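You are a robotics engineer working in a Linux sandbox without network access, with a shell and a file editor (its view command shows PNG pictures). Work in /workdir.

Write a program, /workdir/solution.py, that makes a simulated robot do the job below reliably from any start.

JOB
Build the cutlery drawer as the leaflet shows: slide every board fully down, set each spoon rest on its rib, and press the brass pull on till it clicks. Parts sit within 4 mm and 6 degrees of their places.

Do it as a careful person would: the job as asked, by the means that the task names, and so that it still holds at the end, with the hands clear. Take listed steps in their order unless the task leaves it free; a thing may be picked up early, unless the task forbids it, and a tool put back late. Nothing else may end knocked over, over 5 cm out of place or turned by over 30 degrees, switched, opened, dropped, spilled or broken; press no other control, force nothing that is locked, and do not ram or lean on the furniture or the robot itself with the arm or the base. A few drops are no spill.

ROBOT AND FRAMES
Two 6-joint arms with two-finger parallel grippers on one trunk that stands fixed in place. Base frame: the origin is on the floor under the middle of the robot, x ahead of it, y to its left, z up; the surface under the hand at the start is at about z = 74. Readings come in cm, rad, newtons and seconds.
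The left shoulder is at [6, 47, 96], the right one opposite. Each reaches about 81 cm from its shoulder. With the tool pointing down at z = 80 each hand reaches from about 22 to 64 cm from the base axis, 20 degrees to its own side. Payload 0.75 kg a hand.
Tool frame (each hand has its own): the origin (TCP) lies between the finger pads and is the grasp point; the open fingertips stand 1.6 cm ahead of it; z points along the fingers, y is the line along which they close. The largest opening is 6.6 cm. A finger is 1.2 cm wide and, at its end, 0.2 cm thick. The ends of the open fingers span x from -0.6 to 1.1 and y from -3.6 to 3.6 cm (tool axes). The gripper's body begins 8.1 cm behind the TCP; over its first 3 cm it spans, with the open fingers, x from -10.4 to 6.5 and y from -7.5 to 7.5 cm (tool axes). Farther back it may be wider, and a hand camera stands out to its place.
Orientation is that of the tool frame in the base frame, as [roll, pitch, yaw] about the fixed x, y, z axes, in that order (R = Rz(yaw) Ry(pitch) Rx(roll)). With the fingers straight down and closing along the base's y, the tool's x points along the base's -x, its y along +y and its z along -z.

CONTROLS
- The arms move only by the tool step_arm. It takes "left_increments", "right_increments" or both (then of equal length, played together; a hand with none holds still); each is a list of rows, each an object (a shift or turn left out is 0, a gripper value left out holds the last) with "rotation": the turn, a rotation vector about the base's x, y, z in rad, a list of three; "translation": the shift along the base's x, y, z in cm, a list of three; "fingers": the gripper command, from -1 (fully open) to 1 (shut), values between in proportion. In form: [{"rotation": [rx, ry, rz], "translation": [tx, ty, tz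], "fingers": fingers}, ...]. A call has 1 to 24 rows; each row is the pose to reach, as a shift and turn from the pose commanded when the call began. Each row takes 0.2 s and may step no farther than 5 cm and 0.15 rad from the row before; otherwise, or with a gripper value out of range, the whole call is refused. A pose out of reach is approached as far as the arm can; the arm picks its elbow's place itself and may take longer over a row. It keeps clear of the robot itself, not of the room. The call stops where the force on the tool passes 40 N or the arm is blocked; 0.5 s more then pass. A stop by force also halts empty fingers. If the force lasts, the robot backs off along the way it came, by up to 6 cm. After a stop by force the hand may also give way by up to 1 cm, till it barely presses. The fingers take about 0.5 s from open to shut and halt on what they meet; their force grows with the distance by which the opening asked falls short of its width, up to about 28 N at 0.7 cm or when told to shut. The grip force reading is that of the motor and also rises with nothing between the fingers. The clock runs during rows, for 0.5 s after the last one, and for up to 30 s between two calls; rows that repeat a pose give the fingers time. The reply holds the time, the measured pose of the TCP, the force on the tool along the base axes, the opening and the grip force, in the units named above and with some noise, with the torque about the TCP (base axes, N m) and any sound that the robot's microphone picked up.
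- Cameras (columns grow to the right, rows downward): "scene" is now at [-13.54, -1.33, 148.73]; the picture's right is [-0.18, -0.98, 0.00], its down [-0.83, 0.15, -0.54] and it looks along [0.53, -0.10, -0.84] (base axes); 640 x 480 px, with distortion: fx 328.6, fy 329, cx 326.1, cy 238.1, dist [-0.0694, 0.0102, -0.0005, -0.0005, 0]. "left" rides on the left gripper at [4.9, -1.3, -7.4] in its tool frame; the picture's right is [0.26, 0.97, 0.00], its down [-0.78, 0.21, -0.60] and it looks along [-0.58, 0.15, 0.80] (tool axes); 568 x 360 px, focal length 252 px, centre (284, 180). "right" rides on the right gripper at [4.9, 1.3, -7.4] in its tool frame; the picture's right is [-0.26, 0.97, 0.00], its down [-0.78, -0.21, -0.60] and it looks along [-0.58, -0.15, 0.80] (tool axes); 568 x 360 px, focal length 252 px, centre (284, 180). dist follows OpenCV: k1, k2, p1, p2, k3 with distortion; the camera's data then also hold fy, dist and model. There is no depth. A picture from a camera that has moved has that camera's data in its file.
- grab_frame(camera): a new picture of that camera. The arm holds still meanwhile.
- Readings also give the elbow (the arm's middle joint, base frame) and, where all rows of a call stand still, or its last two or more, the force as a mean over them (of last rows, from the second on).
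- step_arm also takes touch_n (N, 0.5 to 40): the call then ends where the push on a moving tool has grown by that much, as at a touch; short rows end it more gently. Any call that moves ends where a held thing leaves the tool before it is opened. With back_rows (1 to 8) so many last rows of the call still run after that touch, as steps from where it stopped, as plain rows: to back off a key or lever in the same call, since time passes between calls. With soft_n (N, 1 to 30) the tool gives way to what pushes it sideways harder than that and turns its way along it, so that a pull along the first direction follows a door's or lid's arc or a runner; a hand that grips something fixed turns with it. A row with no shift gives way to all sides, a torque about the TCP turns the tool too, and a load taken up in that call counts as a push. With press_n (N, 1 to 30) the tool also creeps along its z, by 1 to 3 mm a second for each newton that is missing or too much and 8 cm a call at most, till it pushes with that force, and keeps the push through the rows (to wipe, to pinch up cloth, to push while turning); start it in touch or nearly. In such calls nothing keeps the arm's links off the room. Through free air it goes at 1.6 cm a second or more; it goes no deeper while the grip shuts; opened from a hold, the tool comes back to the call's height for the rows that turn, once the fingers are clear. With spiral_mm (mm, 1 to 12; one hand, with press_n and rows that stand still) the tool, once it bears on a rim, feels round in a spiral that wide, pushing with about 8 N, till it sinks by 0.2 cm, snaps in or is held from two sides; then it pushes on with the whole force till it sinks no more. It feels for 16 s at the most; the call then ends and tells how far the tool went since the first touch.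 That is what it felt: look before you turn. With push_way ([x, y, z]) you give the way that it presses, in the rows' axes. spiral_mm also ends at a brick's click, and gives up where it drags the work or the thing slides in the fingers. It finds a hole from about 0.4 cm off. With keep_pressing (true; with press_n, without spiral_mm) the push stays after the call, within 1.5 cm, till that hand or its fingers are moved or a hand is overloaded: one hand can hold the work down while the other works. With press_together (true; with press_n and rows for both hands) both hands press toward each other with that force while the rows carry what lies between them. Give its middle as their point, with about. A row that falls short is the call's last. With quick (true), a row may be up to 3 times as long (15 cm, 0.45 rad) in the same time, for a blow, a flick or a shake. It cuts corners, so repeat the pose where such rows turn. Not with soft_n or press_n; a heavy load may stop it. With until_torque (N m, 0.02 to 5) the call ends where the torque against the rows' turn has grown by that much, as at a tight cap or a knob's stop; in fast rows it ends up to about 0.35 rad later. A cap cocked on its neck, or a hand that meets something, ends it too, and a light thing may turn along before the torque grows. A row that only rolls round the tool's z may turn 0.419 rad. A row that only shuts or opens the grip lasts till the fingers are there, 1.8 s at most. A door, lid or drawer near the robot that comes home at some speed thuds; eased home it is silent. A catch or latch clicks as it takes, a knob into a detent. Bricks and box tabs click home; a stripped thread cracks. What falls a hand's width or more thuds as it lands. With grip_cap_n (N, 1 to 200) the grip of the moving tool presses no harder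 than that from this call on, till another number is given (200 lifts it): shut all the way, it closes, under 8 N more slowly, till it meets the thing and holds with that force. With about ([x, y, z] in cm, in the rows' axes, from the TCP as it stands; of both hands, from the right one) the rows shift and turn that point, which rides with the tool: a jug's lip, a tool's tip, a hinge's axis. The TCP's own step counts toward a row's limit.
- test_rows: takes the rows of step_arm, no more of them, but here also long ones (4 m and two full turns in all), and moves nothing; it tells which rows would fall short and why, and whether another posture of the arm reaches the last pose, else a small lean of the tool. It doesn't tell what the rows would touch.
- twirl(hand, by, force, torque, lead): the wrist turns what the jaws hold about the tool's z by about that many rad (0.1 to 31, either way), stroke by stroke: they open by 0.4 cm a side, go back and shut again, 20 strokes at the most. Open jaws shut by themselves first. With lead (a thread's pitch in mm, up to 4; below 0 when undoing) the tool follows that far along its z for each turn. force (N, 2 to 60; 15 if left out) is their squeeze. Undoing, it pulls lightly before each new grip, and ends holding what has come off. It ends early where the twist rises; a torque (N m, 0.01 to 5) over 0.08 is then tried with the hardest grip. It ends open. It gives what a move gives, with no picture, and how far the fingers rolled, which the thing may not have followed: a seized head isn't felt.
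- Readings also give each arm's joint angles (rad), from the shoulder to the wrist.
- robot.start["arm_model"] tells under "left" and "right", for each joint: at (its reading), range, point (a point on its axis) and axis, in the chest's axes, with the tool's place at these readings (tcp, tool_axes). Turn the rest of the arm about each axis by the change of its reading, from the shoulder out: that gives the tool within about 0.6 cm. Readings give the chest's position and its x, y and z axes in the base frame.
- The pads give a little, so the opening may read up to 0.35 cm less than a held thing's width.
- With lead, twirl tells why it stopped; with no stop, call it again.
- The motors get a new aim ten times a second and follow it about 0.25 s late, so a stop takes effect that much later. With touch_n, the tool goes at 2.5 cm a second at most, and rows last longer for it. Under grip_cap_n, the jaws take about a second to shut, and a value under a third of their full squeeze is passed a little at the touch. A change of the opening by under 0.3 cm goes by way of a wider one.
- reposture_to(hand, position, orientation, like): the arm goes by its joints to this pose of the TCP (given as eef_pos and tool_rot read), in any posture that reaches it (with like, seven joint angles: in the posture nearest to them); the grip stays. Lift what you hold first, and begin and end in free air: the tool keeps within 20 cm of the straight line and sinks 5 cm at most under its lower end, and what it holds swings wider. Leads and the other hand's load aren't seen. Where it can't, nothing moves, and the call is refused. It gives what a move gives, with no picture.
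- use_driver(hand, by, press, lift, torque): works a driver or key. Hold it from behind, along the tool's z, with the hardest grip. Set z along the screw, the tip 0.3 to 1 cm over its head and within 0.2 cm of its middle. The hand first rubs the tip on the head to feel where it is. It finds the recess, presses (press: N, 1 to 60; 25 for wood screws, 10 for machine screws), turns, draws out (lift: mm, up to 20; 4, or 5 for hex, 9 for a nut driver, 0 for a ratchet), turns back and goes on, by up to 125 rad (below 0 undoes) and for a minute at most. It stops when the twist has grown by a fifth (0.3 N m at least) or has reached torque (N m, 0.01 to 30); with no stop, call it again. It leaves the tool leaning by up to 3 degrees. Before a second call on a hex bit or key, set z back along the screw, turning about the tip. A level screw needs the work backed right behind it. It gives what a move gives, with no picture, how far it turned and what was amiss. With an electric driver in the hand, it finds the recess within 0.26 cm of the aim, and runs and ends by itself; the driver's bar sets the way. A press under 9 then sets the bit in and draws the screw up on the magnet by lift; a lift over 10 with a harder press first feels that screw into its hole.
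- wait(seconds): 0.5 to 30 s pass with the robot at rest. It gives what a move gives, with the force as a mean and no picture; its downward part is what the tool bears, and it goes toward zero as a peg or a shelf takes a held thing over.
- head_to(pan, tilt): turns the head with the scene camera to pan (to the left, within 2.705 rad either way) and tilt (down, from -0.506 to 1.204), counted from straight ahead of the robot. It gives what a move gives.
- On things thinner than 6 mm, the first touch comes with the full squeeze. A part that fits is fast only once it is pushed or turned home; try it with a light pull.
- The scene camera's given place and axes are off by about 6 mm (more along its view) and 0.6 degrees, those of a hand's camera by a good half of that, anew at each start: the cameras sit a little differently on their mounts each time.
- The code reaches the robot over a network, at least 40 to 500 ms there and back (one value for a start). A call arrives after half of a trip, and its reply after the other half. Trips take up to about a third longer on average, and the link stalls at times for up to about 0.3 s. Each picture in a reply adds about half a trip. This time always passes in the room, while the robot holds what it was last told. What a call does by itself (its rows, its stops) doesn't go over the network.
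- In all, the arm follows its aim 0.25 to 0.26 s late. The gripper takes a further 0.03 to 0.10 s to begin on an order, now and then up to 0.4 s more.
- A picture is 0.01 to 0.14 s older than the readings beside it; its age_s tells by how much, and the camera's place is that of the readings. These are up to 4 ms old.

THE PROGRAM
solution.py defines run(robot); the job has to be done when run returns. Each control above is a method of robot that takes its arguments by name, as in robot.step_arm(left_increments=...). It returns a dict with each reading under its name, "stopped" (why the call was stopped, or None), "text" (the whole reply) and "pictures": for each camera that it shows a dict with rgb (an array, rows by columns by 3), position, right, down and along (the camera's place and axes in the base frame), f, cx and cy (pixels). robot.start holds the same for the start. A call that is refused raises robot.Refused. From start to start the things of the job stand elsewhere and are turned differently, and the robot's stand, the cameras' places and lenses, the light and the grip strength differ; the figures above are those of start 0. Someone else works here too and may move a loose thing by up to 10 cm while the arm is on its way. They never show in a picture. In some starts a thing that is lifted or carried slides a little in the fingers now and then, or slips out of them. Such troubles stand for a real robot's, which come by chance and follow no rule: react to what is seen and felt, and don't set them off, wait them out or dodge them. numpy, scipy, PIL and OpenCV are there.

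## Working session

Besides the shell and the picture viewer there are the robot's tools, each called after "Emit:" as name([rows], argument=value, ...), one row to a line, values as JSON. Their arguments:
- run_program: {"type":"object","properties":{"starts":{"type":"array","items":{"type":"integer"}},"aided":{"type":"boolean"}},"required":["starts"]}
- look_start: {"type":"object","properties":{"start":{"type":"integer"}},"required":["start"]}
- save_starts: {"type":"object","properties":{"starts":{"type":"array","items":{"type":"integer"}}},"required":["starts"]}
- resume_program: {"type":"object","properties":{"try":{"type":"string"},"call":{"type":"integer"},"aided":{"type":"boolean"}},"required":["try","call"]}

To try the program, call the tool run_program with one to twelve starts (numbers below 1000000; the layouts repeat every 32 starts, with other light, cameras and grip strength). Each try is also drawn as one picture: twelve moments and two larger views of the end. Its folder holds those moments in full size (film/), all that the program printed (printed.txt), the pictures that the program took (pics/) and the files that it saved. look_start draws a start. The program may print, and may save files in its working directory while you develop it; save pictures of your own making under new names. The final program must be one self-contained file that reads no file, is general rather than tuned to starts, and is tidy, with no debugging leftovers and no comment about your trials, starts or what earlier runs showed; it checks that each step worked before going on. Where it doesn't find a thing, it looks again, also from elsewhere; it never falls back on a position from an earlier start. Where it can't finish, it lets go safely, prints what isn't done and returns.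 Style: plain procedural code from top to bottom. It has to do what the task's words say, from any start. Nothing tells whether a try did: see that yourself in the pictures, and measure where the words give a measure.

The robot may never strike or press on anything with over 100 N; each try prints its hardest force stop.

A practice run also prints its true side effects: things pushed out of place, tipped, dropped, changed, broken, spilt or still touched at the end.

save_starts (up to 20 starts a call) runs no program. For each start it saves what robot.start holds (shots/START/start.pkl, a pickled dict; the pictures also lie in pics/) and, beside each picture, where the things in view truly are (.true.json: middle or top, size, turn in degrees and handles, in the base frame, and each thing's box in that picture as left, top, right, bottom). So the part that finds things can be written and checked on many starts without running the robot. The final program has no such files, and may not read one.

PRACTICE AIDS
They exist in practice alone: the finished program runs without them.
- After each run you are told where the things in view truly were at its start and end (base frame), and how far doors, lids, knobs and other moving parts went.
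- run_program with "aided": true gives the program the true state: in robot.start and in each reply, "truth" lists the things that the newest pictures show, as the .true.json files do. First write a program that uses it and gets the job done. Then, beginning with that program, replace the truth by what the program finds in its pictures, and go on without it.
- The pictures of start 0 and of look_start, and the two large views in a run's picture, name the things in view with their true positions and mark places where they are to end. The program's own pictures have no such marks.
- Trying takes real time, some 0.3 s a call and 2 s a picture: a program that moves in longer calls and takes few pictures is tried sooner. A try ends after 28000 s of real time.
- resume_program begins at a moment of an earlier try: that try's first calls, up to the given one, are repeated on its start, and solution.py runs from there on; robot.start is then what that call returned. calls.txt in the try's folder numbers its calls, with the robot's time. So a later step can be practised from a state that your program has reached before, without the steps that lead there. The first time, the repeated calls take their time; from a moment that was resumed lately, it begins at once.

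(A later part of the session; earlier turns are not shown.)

Emit:
run_program(starts=[8208,8209,8210,8211,8212,8213,8214,8215,8216,8217,8218,8219])

```text
start 8208: the program ran to its end; ended at 2864 s after 1042 calls; force stops 0; side effects: cutlery pull on the floor; picture: runs/047_start8208/film.png
truly, at the start (base frame, cm): drawer shell middle [55.1, -2.0, 77.5], turned -81.0 degrees; grooved end board middle [49.5, 36.5, 77.6], turned -90.0 degrees; grooved end board middle [49.5, 32.5, 77.6], turned -90.0 degrees; long divider middle [49.5, 28.5, 77.0], turned 0.0 degrees; long divider middle [49.5, 24.7, 77.0], turned 0.0 degrees; long divider middle [49.5, 20.9, 77.0], turned 0.0 degrees; cross divider middle [52.5, -30.0, 77.0], turned -90.0 degrees; cross divider middle [52.5, -33.8, 77.0], turned -90.0 degrees; spoon rest middle [36.7, -24.8, 75.3], turned 1.0 degrees; spoon rest middle [35.7, -51.2, 75.3], turned 51.0 degrees; spoon rest middle [58.4, -53.7, 75.3], turned -103.0 degrees; spoon rest middle [37.5, -43.2, 75.3], turned -56.0 degrees; drawer front middle [57.6, -47.0, 76.0], turned -91.0 degrees; edge pull middle [47.2, -52.4, 74.8], turned -64.0 degrees
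truly, at the end (base frame, cm): drawer shell middle [43.8, -6.5, 77.5], turned 153.0 degrees; grooved end board middle [58.0, -13.8, 77.9], turned 153.0 degrees; grooved end board middle [30.2, 0.4, 77.9], turned -27.0 degrees; long divider middle [41.7, -11.6, 77.3], turned 153.0 degrees; long divider middle [44.2, -6.7, 77.3], turned 153.0 degrees; long divider middle [46.6, -1.9, 77.3], turned 153.0 degrees; cross divider middle [40.4, -4.8, 77.3], turned 153.0 degrees; cross divider middle [35.5, -2.3, 77.3], turned -27.0 degrees; spoon rest middle [55.9, -3.4, 76.2], turned 153.0 degrees; spoon rest middle [50.9, -13.3, 76.2], turned -26.0 degrees; spoon rest middle [48.5, -18.0, 76.2], turned 154.0 degrees; spoon rest middle [53.3, -8.5, 76.2], turned -27.0 degrees; drawer front middle [27.7, 1.8, 80.6], turned 153.0 degrees
Not done: 1 x pull

start 8209: the program ran to its end; ended at 1957 s after 873 calls; force stops 0; side effects: none; picture: runs/047_start8209/film.png
truly, at the start (base frame, cm): drawer shell middle [44.2, -4.1, 77.5], turned 103.0 degrees; grooved end board middle [39.5, 36.5, 77.6], turned -90.0 degrees; grooved end board middle [39.5, 32.5, 77.6], turned -90.0 degrees; long divider middle [39.5, 28.5, 77.0], turned 0.0 degrees; long divider middle [39.5, 24.7, 77.0], turned 0.0 degrees; long divider middle [39.5, 20.9, 77.0], turned 0.0 degrees; cross divider middle [42.5, -30.0, 77.0], turned -90.0 degrees; cross divider middle [42.5, -33.8, 77.0], turned -90.0 degrees; spoon rest middle [33.7, -47.2, 75.3], turned 31.0 degrees; spoon rest middle [40.2, -46.8, 75.3], turned -35.0 degrees; spoon rest middle [65.0, -36.2, 75.3], turned 6.0 degrees; spoon rest middle [60.6, -45.6, 75.3], turned 163.0 degrees; drawer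 front middle [42.5, -38.5, 78.8], turned -90.0 degrees; edge pull middle [25.5, -33.0, 75.8], turned -90.0 degrees; drawer leaflet middle [75.0, -9.7, 87.3], turned -100.0 degrees
truly, at the end (base frame, cm): drawer shell middle [35.7, -5.9, 77.5], turned -93.0 degrees; grooved end board middle [34.8, -21.0, 77.9], turned 87.0 degrees; grooved end board middle [36.7, 10.1, 77.9], turned -93.0 degrees; long divider middle [30.3, -5.2, 77.3], turned -93.0 degrees; long divider middle [35.7, -5.5, 77.3], turned -94.0 degrees; long divider middle [41.2, -5.8, 77.3], turned -94.0 degrees; cross divider middle [35.4, -9.7, 77.3], turned -93.0 degrees; cross divider middle [35.1, -15.2, 77.3], turned -93.0 degrees; spoon rest middle [33.5, 3.7, 76.2], turned -93.0 degrees; spoon rest middle [39.1, 3.4, 76.2], turned -94.0 degrees; spoon rest middle [28.0, 4.0, 76.2], turned -93.0 degrees; spoon rest middle [44.5, 3.0, 76.2], turned 87.0 degrees; drawer front middle [34.8, -23.8, 78.3], turned -93.0 degrees; edge pull middle [34.7, -25.2, 81.6], turned -93.0 degrees
The drawer is built.

start 8210: the program ran to its end; ended at 1729 s after 764 calls; force stops 0; side effects: none; picture: runs/047_start8210/film.png
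truly, at the start (base frame, cm): drawer shell middle [40.3, -3.5, 77.5], turned -95.0 degrees; grooved end board middle [39.5, 36.5, 77.6], turned -90.0 degrees; grooved end board middle [39.5, 32.5, 77.6], turned -90.0 degrees; long divider middle [39.5, 28.5, 77.0], turned 0.0 degrees; long divider middle [39.5, 24.7, 77.0], turned 0.0 degrees; long divider middle [39.5, 20.9, 77.0], turned 0.0 degrees; cross divider middle [42.5, -30.0, 77.0], turned -90.0 degrees; cross divider middle [42.5, -33.8, 77.0], turned -90.0 degrees; spoon rest middle [35.4, -49.1, 75.3], turned 175.0 degrees; spoon rest middle [63.2, -36.5, 75.3], turned -59.0 degrees; spoon rest middle [61.4, -25.5, 75.3], turned 102.0 degrees; spoon rest middle [42.9, -51.0, 75.3], turned 160.0 degrees; drawer front middle [42.5, -38.5, 78.8], turned -90.0 degrees; edge pull middle [26.2, -28.0, 75.0], turned 174.0 degrees
truly, at the end (base frame, cm): drawer shell middle [45.1, -5.8, 77.5], turned 153.0 degrees; grooved end board middle [59.4, -13.1, 77.9], turned 153.0 degrees; grooved end board middle [31.7, 1.2, 77.9], turned -27.0 degrees; long divider middle [48.0, -1.1, 77.3], turned 153.0 degrees; long divider middle [45.6, -5.9, 77.3], turned 153.0 degrees; long divider middle [43.1, -10.8, 77.3], turned 153.0 degrees; cross divider middle [41.8, -4.0, 77.3], turned 153.0 degrees; cross divider middle [36.9, -1.5, 77.3], turned 153.0 degrees; spoon rest middle [57.3, -2.8, 76.2], turned 153.0 degrees; spoon rest middle [52.3, -12.5, 76.2], turned -26.0 degrees; spoon rest middle [49.8, -17.2, 76.2], turned -27.0 degrees; spoon rest middle [54.8, -7.6, 76.2], turned 153.0 degrees; drawer front middle [29.2, 2.4, 78.3], turned 153.0 degrees; edge pull middle [27.9, 3.1, 81.6], turned 153.0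 degrees
The drawer is built.

start 8211: the program ran to its end; ended at 1996 s after 800 calls; force stops 0; side effects: none; picture: runs/047_start8211/film.png
truly, at the start (base frame, cm): drawer shell middle [52.8, -2.2, 77.5], turned 124.0 degrees; grooved end board middle [49.5, 36.5, 77.6], turned -90.0 degrees; grooved end board middle [49.5, 32.5, 77.6], turned -90.0 degrees; long divider middle [49.5, 28.5, 77.0], turned 0.0 degrees; long divider middle [49.5, 24.7, 77.0], turned 0.0 degrees; long divider middle [49.5, 20.9, 77.0], turned 0.0 degrees; cross divider middle [52.5, -30.0, 77.0], turned -90.0 degrees; cross divider middle [52.5, -33.8, 77.0], turned -90.0 degrees; spoon rest middle [33.1, -41.8, 75.3], turned -137.0 degrees; spoon rest middle [35.9, -27.6, 75.3], turned -116.0 degrees; spoon rest middle [69.1, -36.9, 75.3], turned 167.0 degrees; spoon rest middle [56.4, -48.2, 75.3], turned -3.0 degrees; drawer front middle [52.5, -38.5, 78.8], turned -90.0 degrees; edge pull middle [39.6, -56.9, 74.8], turned -48.0 degrees
truly, at the end (base frame, cm): drawer shell middle [40.0, -1.3, 77.5], turned -52.0 degrees; grooved end board middle [49.4, -13.2, 77.9], turned 128.0 degrees; grooved end board middle [30.0, 11.1, 77.9], turned -52.0 degrees; long divider middle [35.5, -4.5, 77.3], turned -52.0 degrees; long divider middle [39.7, -1.1, 77.3], turned -52.0 degrees; long divider middle [44.0, 2.3, 77.3], turned -52.0 degrees; cross divider middle [42.3, -4.4, 77.3], turned -52.0 degrees; cross divider middle [45.8, -8.6, 77.3], turned 128.0 degrees; spoon rest middle [32.0, 4.4, 76.2], turned -52.0 degrees; spoon rest middle [36.3, 7.7, 76.2], turned 129.0 degrees; spoon rest middle [40.7, 11.2, 76.2], turned -52.0 degrees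; spoon rest middle [27.8, 1.0, 76.2], turned 128.0 degrees; drawer front middle [51.1, -15.4, 78.3], turned -52.0 degrees; edge pull middle [52.0, -16.6, 81.6], turned -52.0 degrees
The drawer is built.

start 8212: the program ran to its end; ended at 1784 s after 734 calls; force stops 0; side effects: none; picture: runs/047_start8212/film.png
truly, at the start (base frame, cm): drawer shell middle [41.4, -2.5, 77.5], turned -1.0 degrees; grooved end board middle [39.5, 36.5, 77.6], turned -90.0 degrees; grooved end board middle [39.5, 32.5, 77.6], turned -90.0 degrees; long divider middle [39.5, 28.5, 77.0], turned 0.0 degrees; long divider middle [39.5, 24.7, 77.0], turned 0.0 degrees; long divider middle [39.5, 20.9, 77.0], turned 0.0 degrees; cross divider middle [42.5, -30.0, 77.0], turned -90.0 degrees; cross divider middle [42.5, -33.8, 77.0], turned -90.0 degrees; spoon rest middle [36.9, -61.6, 75.3], turned -46.0 degrees; spoon rest middle [44.3, -51.1, 75.3], turned 154.0 degrees; spoon rest middle [64.0, -24.8, 75.3], turned -165.0 degrees; spoon rest middle [60.9, -46.5, 75.3], turned -142.0 degrees; drawer front middle [42.5, -38.5, 78.8], turned -90.0 degrees; edge pull middle [37.3, -54.4, 74.8], turned -118.0 degrees; drawer leaflet middle [73.8, 2.6, 87.3], turned -100.0 degrees
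truly, at the end (base frame, cm): drawer shell middle [44.1, -4.6, 77.5], turned 165.0 degrees; grooved end board middle [59.6, -8.7, 77.9], turned 165.0 degrees; grooved end board middle [29.5, -0.7, 77.9], turned -15.0 degrees; long divider middle [43.2, -10.0, 77.3], turned 165.0 degrees; long divider middle [44.5, -4.7, 77.3], turned 165.0 degrees; long divider middle [46.0, 0.5, 77.3], turned 165.0 degrees; cross divider middle [40.5, -3.6, 77.3], turned 165.0 degrees; cross divider middle [35.2, -2.2, 77.3], turned 165.0 degrees; spoon rest middle [52.6, -9.6, 76.2], turned -15.0 degrees; spoon rest middle [53.9, -4.4, 76.2], turned 165.0 degrees; spoon rest middle [55.3, 0.9, 76.2], turned -15.0 degrees; spoon rest middle [51.2, -14.8, 76.2], turned -15.0 degrees; drawer front middle [26.8, 0.0, 78.3], turned 165.0 degrees; edge pull middle [25.4, 0.3, 81.6], turned 166.0 degrees
The drawer is built.

start 8213: the program ran to its end; ended at 1838 s after 809 calls; force stops 0; side effects: none; picture: runs/047_start8213/film.png
truly, at the start (base frame, cm): drawer shell middle [46.1, -2.1, 77.5], turned -96.0 degrees; grooved end board middle [39.5, 36.5, 77.6], turned -90.0 degrees; grooved end board middle [39.5, 32.5, 77.6], turned -90.0 degrees; long divider middle [39.5, 28.5, 77.0], turned 0.0 degrees; long divider middle [39.5, 24.7, 77.0], turned 0.0 degrees; long divider middle [39.5, 20.9, 77.0], turned 0.0 degrees; cross divider middle [42.5, -30.0, 77.0], turned -90.0 degrees; cross divider middle [42.5, -33.8, 77.0], turned -90.0 degrees; spoon rest middle [43.1, -49.5, 75.3], turned -153.0 degrees; spoon rest middle [59.0, -28.3, 75.3], turned 62.0 degrees; spoon rest middle [30.8, -51.1, 75.3], turned 94.0 degrees; spoon rest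 middle [39.7, -23.8, 75.3], turned -85.0 degrees; drawer front middle [42.5, -38.5, 78.8], turned -90.0 degrees; edge pull middle [25.5, -33.0, 75.8], turned -90.0 degrees; drawer leaflet middle [73.5, 5.9, 87.3], turned -85.0 degrees
truly, at the end (base frame, cm): drawer shell middle [44.8, -12.8, 77.5], turned 178.0 degrees; grooved end board middle [60.8, -13.3, 77.9], turned 178.0 degrees; grooved end board middle [29.7, -12.3, 77.9], turned -2.0 degrees; long divider middle [45.1, -18.3, 77.3], turned 178.0 degrees; long divider middle [45.3, -12.8, 77.3], turned 178.0 degrees; long divider middle [45.4, -7.4, 77.3], turned 178.0 degrees; cross divider middle [41.1, -12.7, 77.3], turned 178.0 degrees; cross divider middle [35.6, -12.6, 77.3], turned 178.0 degrees; spoon rest middle [54.6, -5.1, 76.2], turned -2.0 degrees; spoon rest middle [54.2, -15.8, 76.2], turned 178.0 degrees; spoon rest middle [53.9, -21.3, 76.2], turned 178.0 degrees; spoon rest middle [54.4, -10.5, 76.2], turned -2.0 degrees; drawer front middle [26.9, -12.1, 78.3], turned 178.0 degrees; edge pull middle [25.4, -12.1, 81.6], turned 178.0 degrees
The drawer is built.

start 8214: the program ran to its end; ended at 2007 s after 891 calls; force stops 0; side effects: none; picture: runs/047_start8214/film.png
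truly, at the start (base frame, cm): drawer shell middle [36.6, -2.0, 77.5], turned -97.0 degrees; grooved end board middle [39.5, 36.5, 77.6], turned -90.0 degrees; grooved end board middle [39.5, 32.5, 77.6], turned -90.0 degrees; long divider middle [39.5, 28.5, 77.0], turned 0.0 degrees; long divider middle [39.5, 24.7, 77.0], turned 0.0 degrees; long divider middle [39.5, 20.9, 77.0], turned 0.0 degrees; cross divider middle [42.5, -30.0, 77.0], turned -90.0 degrees; cross divider middle [42.5, -33.8, 77.0], turned -90.0 degrees; spoon rest middle [54.2, -48.1, 75.3], turned 81.0 degrees; spoon rest middle [53.1, -57.1, 75.3], turned 57.0 degrees; spoon rest middle [30.3, -53.3, 75.3], turned 61.0 degrees; spoon rest middle [56.4, -22.5, 75.3], turned -109.0 degrees; drawer front middle [42.5, -38.5, 78.8], turned -90.0 degrees; edge pull middle [30.6, -25.4, 74.8], turned -165.0 degrees
truly, at the end (base frame, cm): drawer shell middle [46.8, -3.7, 77.5], turned -79.0 degrees; grooved end board middle [43.9, 12.1, 77.9], turned -79.0 degrees; grooved end board middle [49.5, -18.6, 77.9], turned 101.0 degrees; long divider middle [41.4, -4.2, 77.3], turned -80.0 degrees; long divider middle [46.7, -3.3, 77.3], turned -80.0 degrees; long divider middle [52.1, -2.3, 77.3], turned -80.0 degrees; cross divider middle [47.5, -7.4, 77.3], turned -80.0 degrees; cross divider middle [48.4, -12.8, 77.3], turned -80.0 degrees; spoon rest middle [47.9, 6.1, 76.2], turned -79.0 degrees; spoon rest middle [53.2, 7.1, 76.2], turned -79.0 degrees; spoon rest middle [37.0, 4.1, 76.2], turned 101.0 degrees; spoon rest middle [42.5, 5.1, 76.2], turned 100.0 degrees; drawer front middle [50.1, -21.3, 78.3], turned -79.0 degrees; edge pull middle [50.4, -22.7, 81.6], turned -79.0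 degrees
The drawer is built.

start 8215: the program ran to its end; ended at 1736 s after 752 calls; force stops 0; side effects: none; picture: runs/047_start8215/film.png
truly, at the start (base frame, cm): drawer shell middle [36.4, -2.6, 77.5], turned -99.0 degrees; grooved end board middle [39.5, 36.5, 77.6], turned -90.0 degrees; grooved end board middle [39.5, 32.5, 77.6], turned -90.0 degrees; long divider middle [39.5, 28.5, 77.0], turned 0.0 degrees; long divider middle [39.5, 24.7, 77.0], turned 0.0 degrees; long divider middle [39.5, 20.9, 77.0], turned 0.0 degrees; cross divider middle [42.5, -30.0, 77.0], turned -90.0 degrees; cross divider middle [42.5, -33.8, 77.0], turned -90.0 degrees; spoon rest middle [34.7, -48.2, 75.3], turned 27.0 degrees; spoon rest middle [66.1, -33.3, 75.3], turned 159.0 degrees; spoon rest middle [39.6, -58.7, 75.3], turned 109.0 degrees; spoon rest middle [56.1, -45.4, 75.3], turned 73.0 degrees; drawer front middle [42.5, -38.5, 78.8], turned -90.0 degrees; edge pull middle [25.5, -33.0, 75.8], turned -90.0 degrees; drawer leaflet middle [67.9, 2.1, 87.3], turned -95.0 degrees
truly, at the end (base frame, cm): drawer shell middle [33.9, -6.4, 77.5], turned -85.0 degrees; grooved end board middle [32.7, 9.5, 77.9], turned -85.0 degrees; grooved end board middle [35.2, -21.5, 77.9], turned 95.0 degrees; long divider middle [28.6, -6.4, 77.3], turned -85.0 degrees; long divider middle [34.0, -6.0, 77.3], turned -85.0 degrees; long divider middle [39.4, -5.5, 77.3], turned -85.0 degrees; cross divider middle [34.3, -10.1, 77.3], turned -85.0 degrees; cross divider middle [34.7, -15.6, 77.3], turned -85.0 degrees; spoon rest middle [30.4, 2.8, 76.2], turned -85.0 degrees; spoon rest middle [57.9, -53.8, 75.3], turned -29.0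 degrees; spoon rest middle [25.2, 2.3, 76.2], turned -86.0 degrees; spoon rest middle [36.0, 3.2, 76.2], turned -85.0 degrees; drawer front middle [52.3, -45.7, 78.2], turned 142.0 degrees; edge pull middle [33.4, -52.8, 74.8], turned -104.0 degrees
Not done: 1 x spoon rest, 1 x front, 1 x pull

start 8216: the program ran to its end; ended at 1824 s after 806 calls; force stops 0; side effects: none; picture: runs/047_start8216/film.png
truly, at the start (base frame, cm): drawer shell middle [40.0, -0.1, 77.5], turned 6.0 degrees; grooved end board middle [39.5, 36.5, 77.6], turned -90.0 degrees; grooved end board middle [39.5, 32.5, 77.6], turned -90.0 degrees; long divider middle [39.5, 28.5, 77.0], turned 0.0 degrees; long divider middle [39.5, 24.7, 77.0], turned 0.0 degrees; long divider middle [39.5, 20.9, 77.0], turned 0.0 degrees; cross divider middle [42.5, -30.0, 77.0], turned -90.0 degrees; cross divider middle [42.5, -33.8, 77.0], turned -90.0 degrees; spoon rest middle [40.1, -56.7, 75.3], turned -51.0 degrees; spoon rest middle [53.1, -48.0, 75.3], turned -3.0 degrees; spoon rest middle [30.0, -55.5, 75.3], turned 57.0 degrees; spoon rest middle [44.4, -47.3, 75.3], turned 99.0 degrees; drawer front middle [42.5, -38.5, 78.8], turned -90.0 degrees; edge pull middle [35.6, -46.2, 74.8], turned 11.0 degrees; drawer leaflet middle [74.2, -4.1, 87.3], turned -81.0 degrees
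truly, at the end (base frame, cm): drawer shell middle [37.8, -5.8, 77.5], turned -93.0 degrees; grooved end board middle [38.7, 10.2, 77.9], turned -93.0 degrees; grooved end board middle [37.0, -21.0, 77.9], turned 87.0 degrees; long divider middle [37.8, -5.4, 77.3], turned -93.0 degrees; long divider middle [32.4, -5.1, 77.3], turned -93.0 degrees; long divider middle [43.2, -5.7, 77.3], turned -93.0 degrees; cross divider middle [37.6, -9.6, 77.3], turned 87.0 degrees; cross divider middle [37.3, -15.1, 77.3], turned -93.0 degrees; spoon rest middle [41.0, 3.5, 76.2], turned 87.0 degrees; spoon rest middle [46.4, 3.2, 76.2], turned 87.0 degrees; spoon rest middle [35.5, 3.8, 76.2], turned -93.0 degrees; spoon rest middle [30.1, 4.0, 76.2], turned -93.0 degrees; drawer front middle [37.0, -23.7, 78.3], turned -93.0 degrees; edge pull middle [36.9, -25.2, 81.6], turned -92.0 degrees
The drawer is built.

start 8217: the program ran to its end; ended at 2157 s after 964 calls; force stops 0; side effects: none; picture: runs/047_start8217/film.png
truly, at the start (base frame, cm): drawer shell middle [43.6, 2.7, 77.5], turned -173.0 degrees; grooved end board middle [44.5, 36.5, 77.6], turned -90.0 degrees; grooved end board middle [44.5, 32.5, 77.6], turned -90.0 degrees; long divider middle [44.5, 28.5, 77.0], turned 0.0 degrees; long divider middle [44.5, 24.7, 77.0], turned 0.0 degrees; long divider middle [44.5, 20.9, 77.0], turned 0.0 degrees; cross divider middle [47.5, -30.0, 77.0], turned -90.0 degrees; cross divider middle [47.5, -33.8, 77.0], turned -90.0 degrees; spoon rest middle [68.5, -37.8, 75.3], turned 12.0 degrees; spoon rest middle [31.6, -45.7, 75.3], turned -133.0 degrees; spoon rest middle [29.8, -17.5, 75.3], turned -104.0 degrees; spoon rest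 middle [50.0, -20.1, 75.3], turned -31.0 degrees; drawer front middle [47.5, -38.5, 78.8], turned -90.0 degrees; edge pull middle [48.0, -60.7, 74.8], turned -103.0 degrees
truly, at the end (base frame, cm): drawer shell middle [43.8, -6.1, 77.5], turned 135.0 degrees; grooved end board middle [33.1, 4.6, 77.9], turned -45.0 degrees; grooved end board middle [55.0, -17.5, 77.9], turned 135.0 degrees; long divider middle [47.9, -2.6, 77.3], turned 135.0 degrees; long divider middle [44.0, -6.5, 77.3], turned 135.0 degrees; long divider middle [40.2, -10.3, 77.3], turned 135.0 degrees; cross divider middle [41.1, -3.5, 77.3], turned 135.0 degrees; cross divider middle [37.2, 0.5, 77.3], turned 135.0 degrees; spoon rest middle [52.4, -10.8, 76.2], turned 135.0 degrees; spoon rest middle [48.4, -14.7, 76.2], turned -45.0 degrees; spoon rest middle [56.3, -7.0, 76.2], turned -45.0 degrees; spoon rest middle [44.6, -18.5, 76.2], turned -45.0 degrees; drawer front middle [31.1, 6.6, 78.3], turned 135.0 degrees; edge pull middle [30.1, 7.7, 81.6], turned 134.0 degrees
The drawer is built.

start 8218: the program ran to its end; ended at 2245 s after 1025 calls; force stops 0; side effects: none; picture: runs/047_start8218/film.png
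truly, at the start (base frame, cm): drawer shell middle [42.2, 7.0, 77.5], turned 180.0 degrees; grooved end board middle [39.5, 36.5, 77.6], turned -90.0 degrees; grooved end board middle [39.5, 32.5, 77.6], turned -90.0 degrees; long divider middle [39.5, 28.5, 77.0], turned 0.0 degrees; long divider middle [39.5, 24.7, 77.0], turned 0.0 degrees; long divider middle [39.5, 20.9, 77.0], turned 0.0 degrees; cross divider middle [42.5, -30.0, 77.0], turned -90.0 degrees; cross divider middle [42.5, -33.8, 77.0], turned -90.0 degrees; spoon rest middle [26.5, -11.6, 75.3], turned 13.0 degrees; spoon rest middle [37.4, -11.4, 75.3], turned 143.0 degrees; spoon rest middle [28.4, -24.4, 75.3], turned -119.0 degrees; spoon rest middle [66.6, -45.2, 75.3], turned -71.0 degrees; drawer front middle [60.0, -27.7, 78.2], turned -175.0 degrees; edge pull middle [25.0, -42.4, 74.8], turned -95.0 degrees
truly, at the end (base frame, cm): drawer shell middle [45.4, 1.9, 77.5], turned 180.0 degrees; grooved end board middle [30.2, 1.9, 77.9], turned 0.0 degrees; grooved end board middle [61.4, 1.9, 77.9], turned 180.0 degrees; long divider middle [45.8, 7.3, 77.3], turned -180.0 degrees; long divider middle [45.8, 1.9, 77.3], turned -180.0 degrees; long divider middle [45.9, -3.6, 77.3], turned -180.0 degrees; cross divider middle [41.6, 1.8, 77.3], turned 180.0 degrees; cross divider middle [36.1, 1.9, 77.3], turned 180.0 degrees; spoon rest middle [54.8, 4.5, 76.2], turned 0.0 degrees; spoon rest middle [54.8, -0.8, 76.2], turned 180.0 degrees; spoon rest middle [54.8, 10.0, 76.2], turned 0.0 degrees; spoon rest middle [54.8, -6.3, 76.2], turned 180.0 degrees; drawer front middle [27.5, 2.0, 78.3], turned 180.0 degrees; edge pull middle [26.0, 2.0, 81.6], turned 180.0 degrees
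The drawer is built.

start 8219: the program ran to its end; ended at 2113 s after 847 calls; force stops 0; side effects: none; picture: runs/047_start8219/film.png
truly, at the start (base frame, cm): drawer shell middle [50.2, -3.8, 77.5], turned -92.0 degrees; grooved end board middle [49.5, 36.5, 77.6], turned -90.0 degrees; grooved end board middle [49.5, 32.5, 77.6], turned -90.0 degrees; long divider middle [49.5, 28.5, 77.0], turned 0.0 degrees; long divider middle [49.5, 24.7, 77.0], turned 0.0 degrees; long divider middle [49.5, 20.9, 77.0], turned 0.0 degrees; cross divider middle [52.5, -30.0, 77.0], turned -90.0 degrees; cross divider middle [52.5, -33.8, 77.0], turned -90.0 degrees; spoon rest middle [48.2, -53.3, 75.3], turned -92.0 degrees; spoon rest middle [58.7, -48.4, 75.3], turned -72.0 degrees; spoon rest middle [68.4, -21.7, 75.3], turned 16.0 degrees; spoon rest middle [69.1, -55.0, 75.3], turned -137.0 degrees; drawer front middle [52.5, -38.5, 78.8], turned -90.0 degrees; edge pull middle [37.7, -25.6, 74.8], turned -88.0 degrees
truly, at the end (base frame, cm): drawer shell middle [40.7, -6.4, 77.5], turned -22.0 degrees; grooved end board middle [25.8, -0.6, 77.9], turned -22.0 degrees; grooved end board middle [54.8, -12.1, 77.9], turned 158.0 degrees; long divider middle [38.3, -11.4, 77.3], turned -21.0 degrees; long divider middle [40.3, -6.3, 77.3], turned -22.0 degrees; long divider middle [42.3, -1.3, 77.3], turned -22.0 degrees; cross divider middle [44.2, -7.9, 77.3], turned -22.0 degrees; cross divider middle [49.3, -9.9, 77.3], turned -22.0 degrees; spoon rest middle [32.9, -0.4, 76.2], turned -22.0 degrees; spoon rest middle [29.0, -10.5, 76.2], turned 159.0 degrees; spoon rest middle [34.9, 4.6, 76.2], turned 158.0 degrees;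 spoon rest middle [30.9, -5.6, 76.2], turned 158.0 degrees; drawer front middle [57.4, -13.0, 78.3], turned -22.0 degrees; edge pull middle [58.7, -13.5, 81.6], turned -21.0 degrees
The drawer is built.
```

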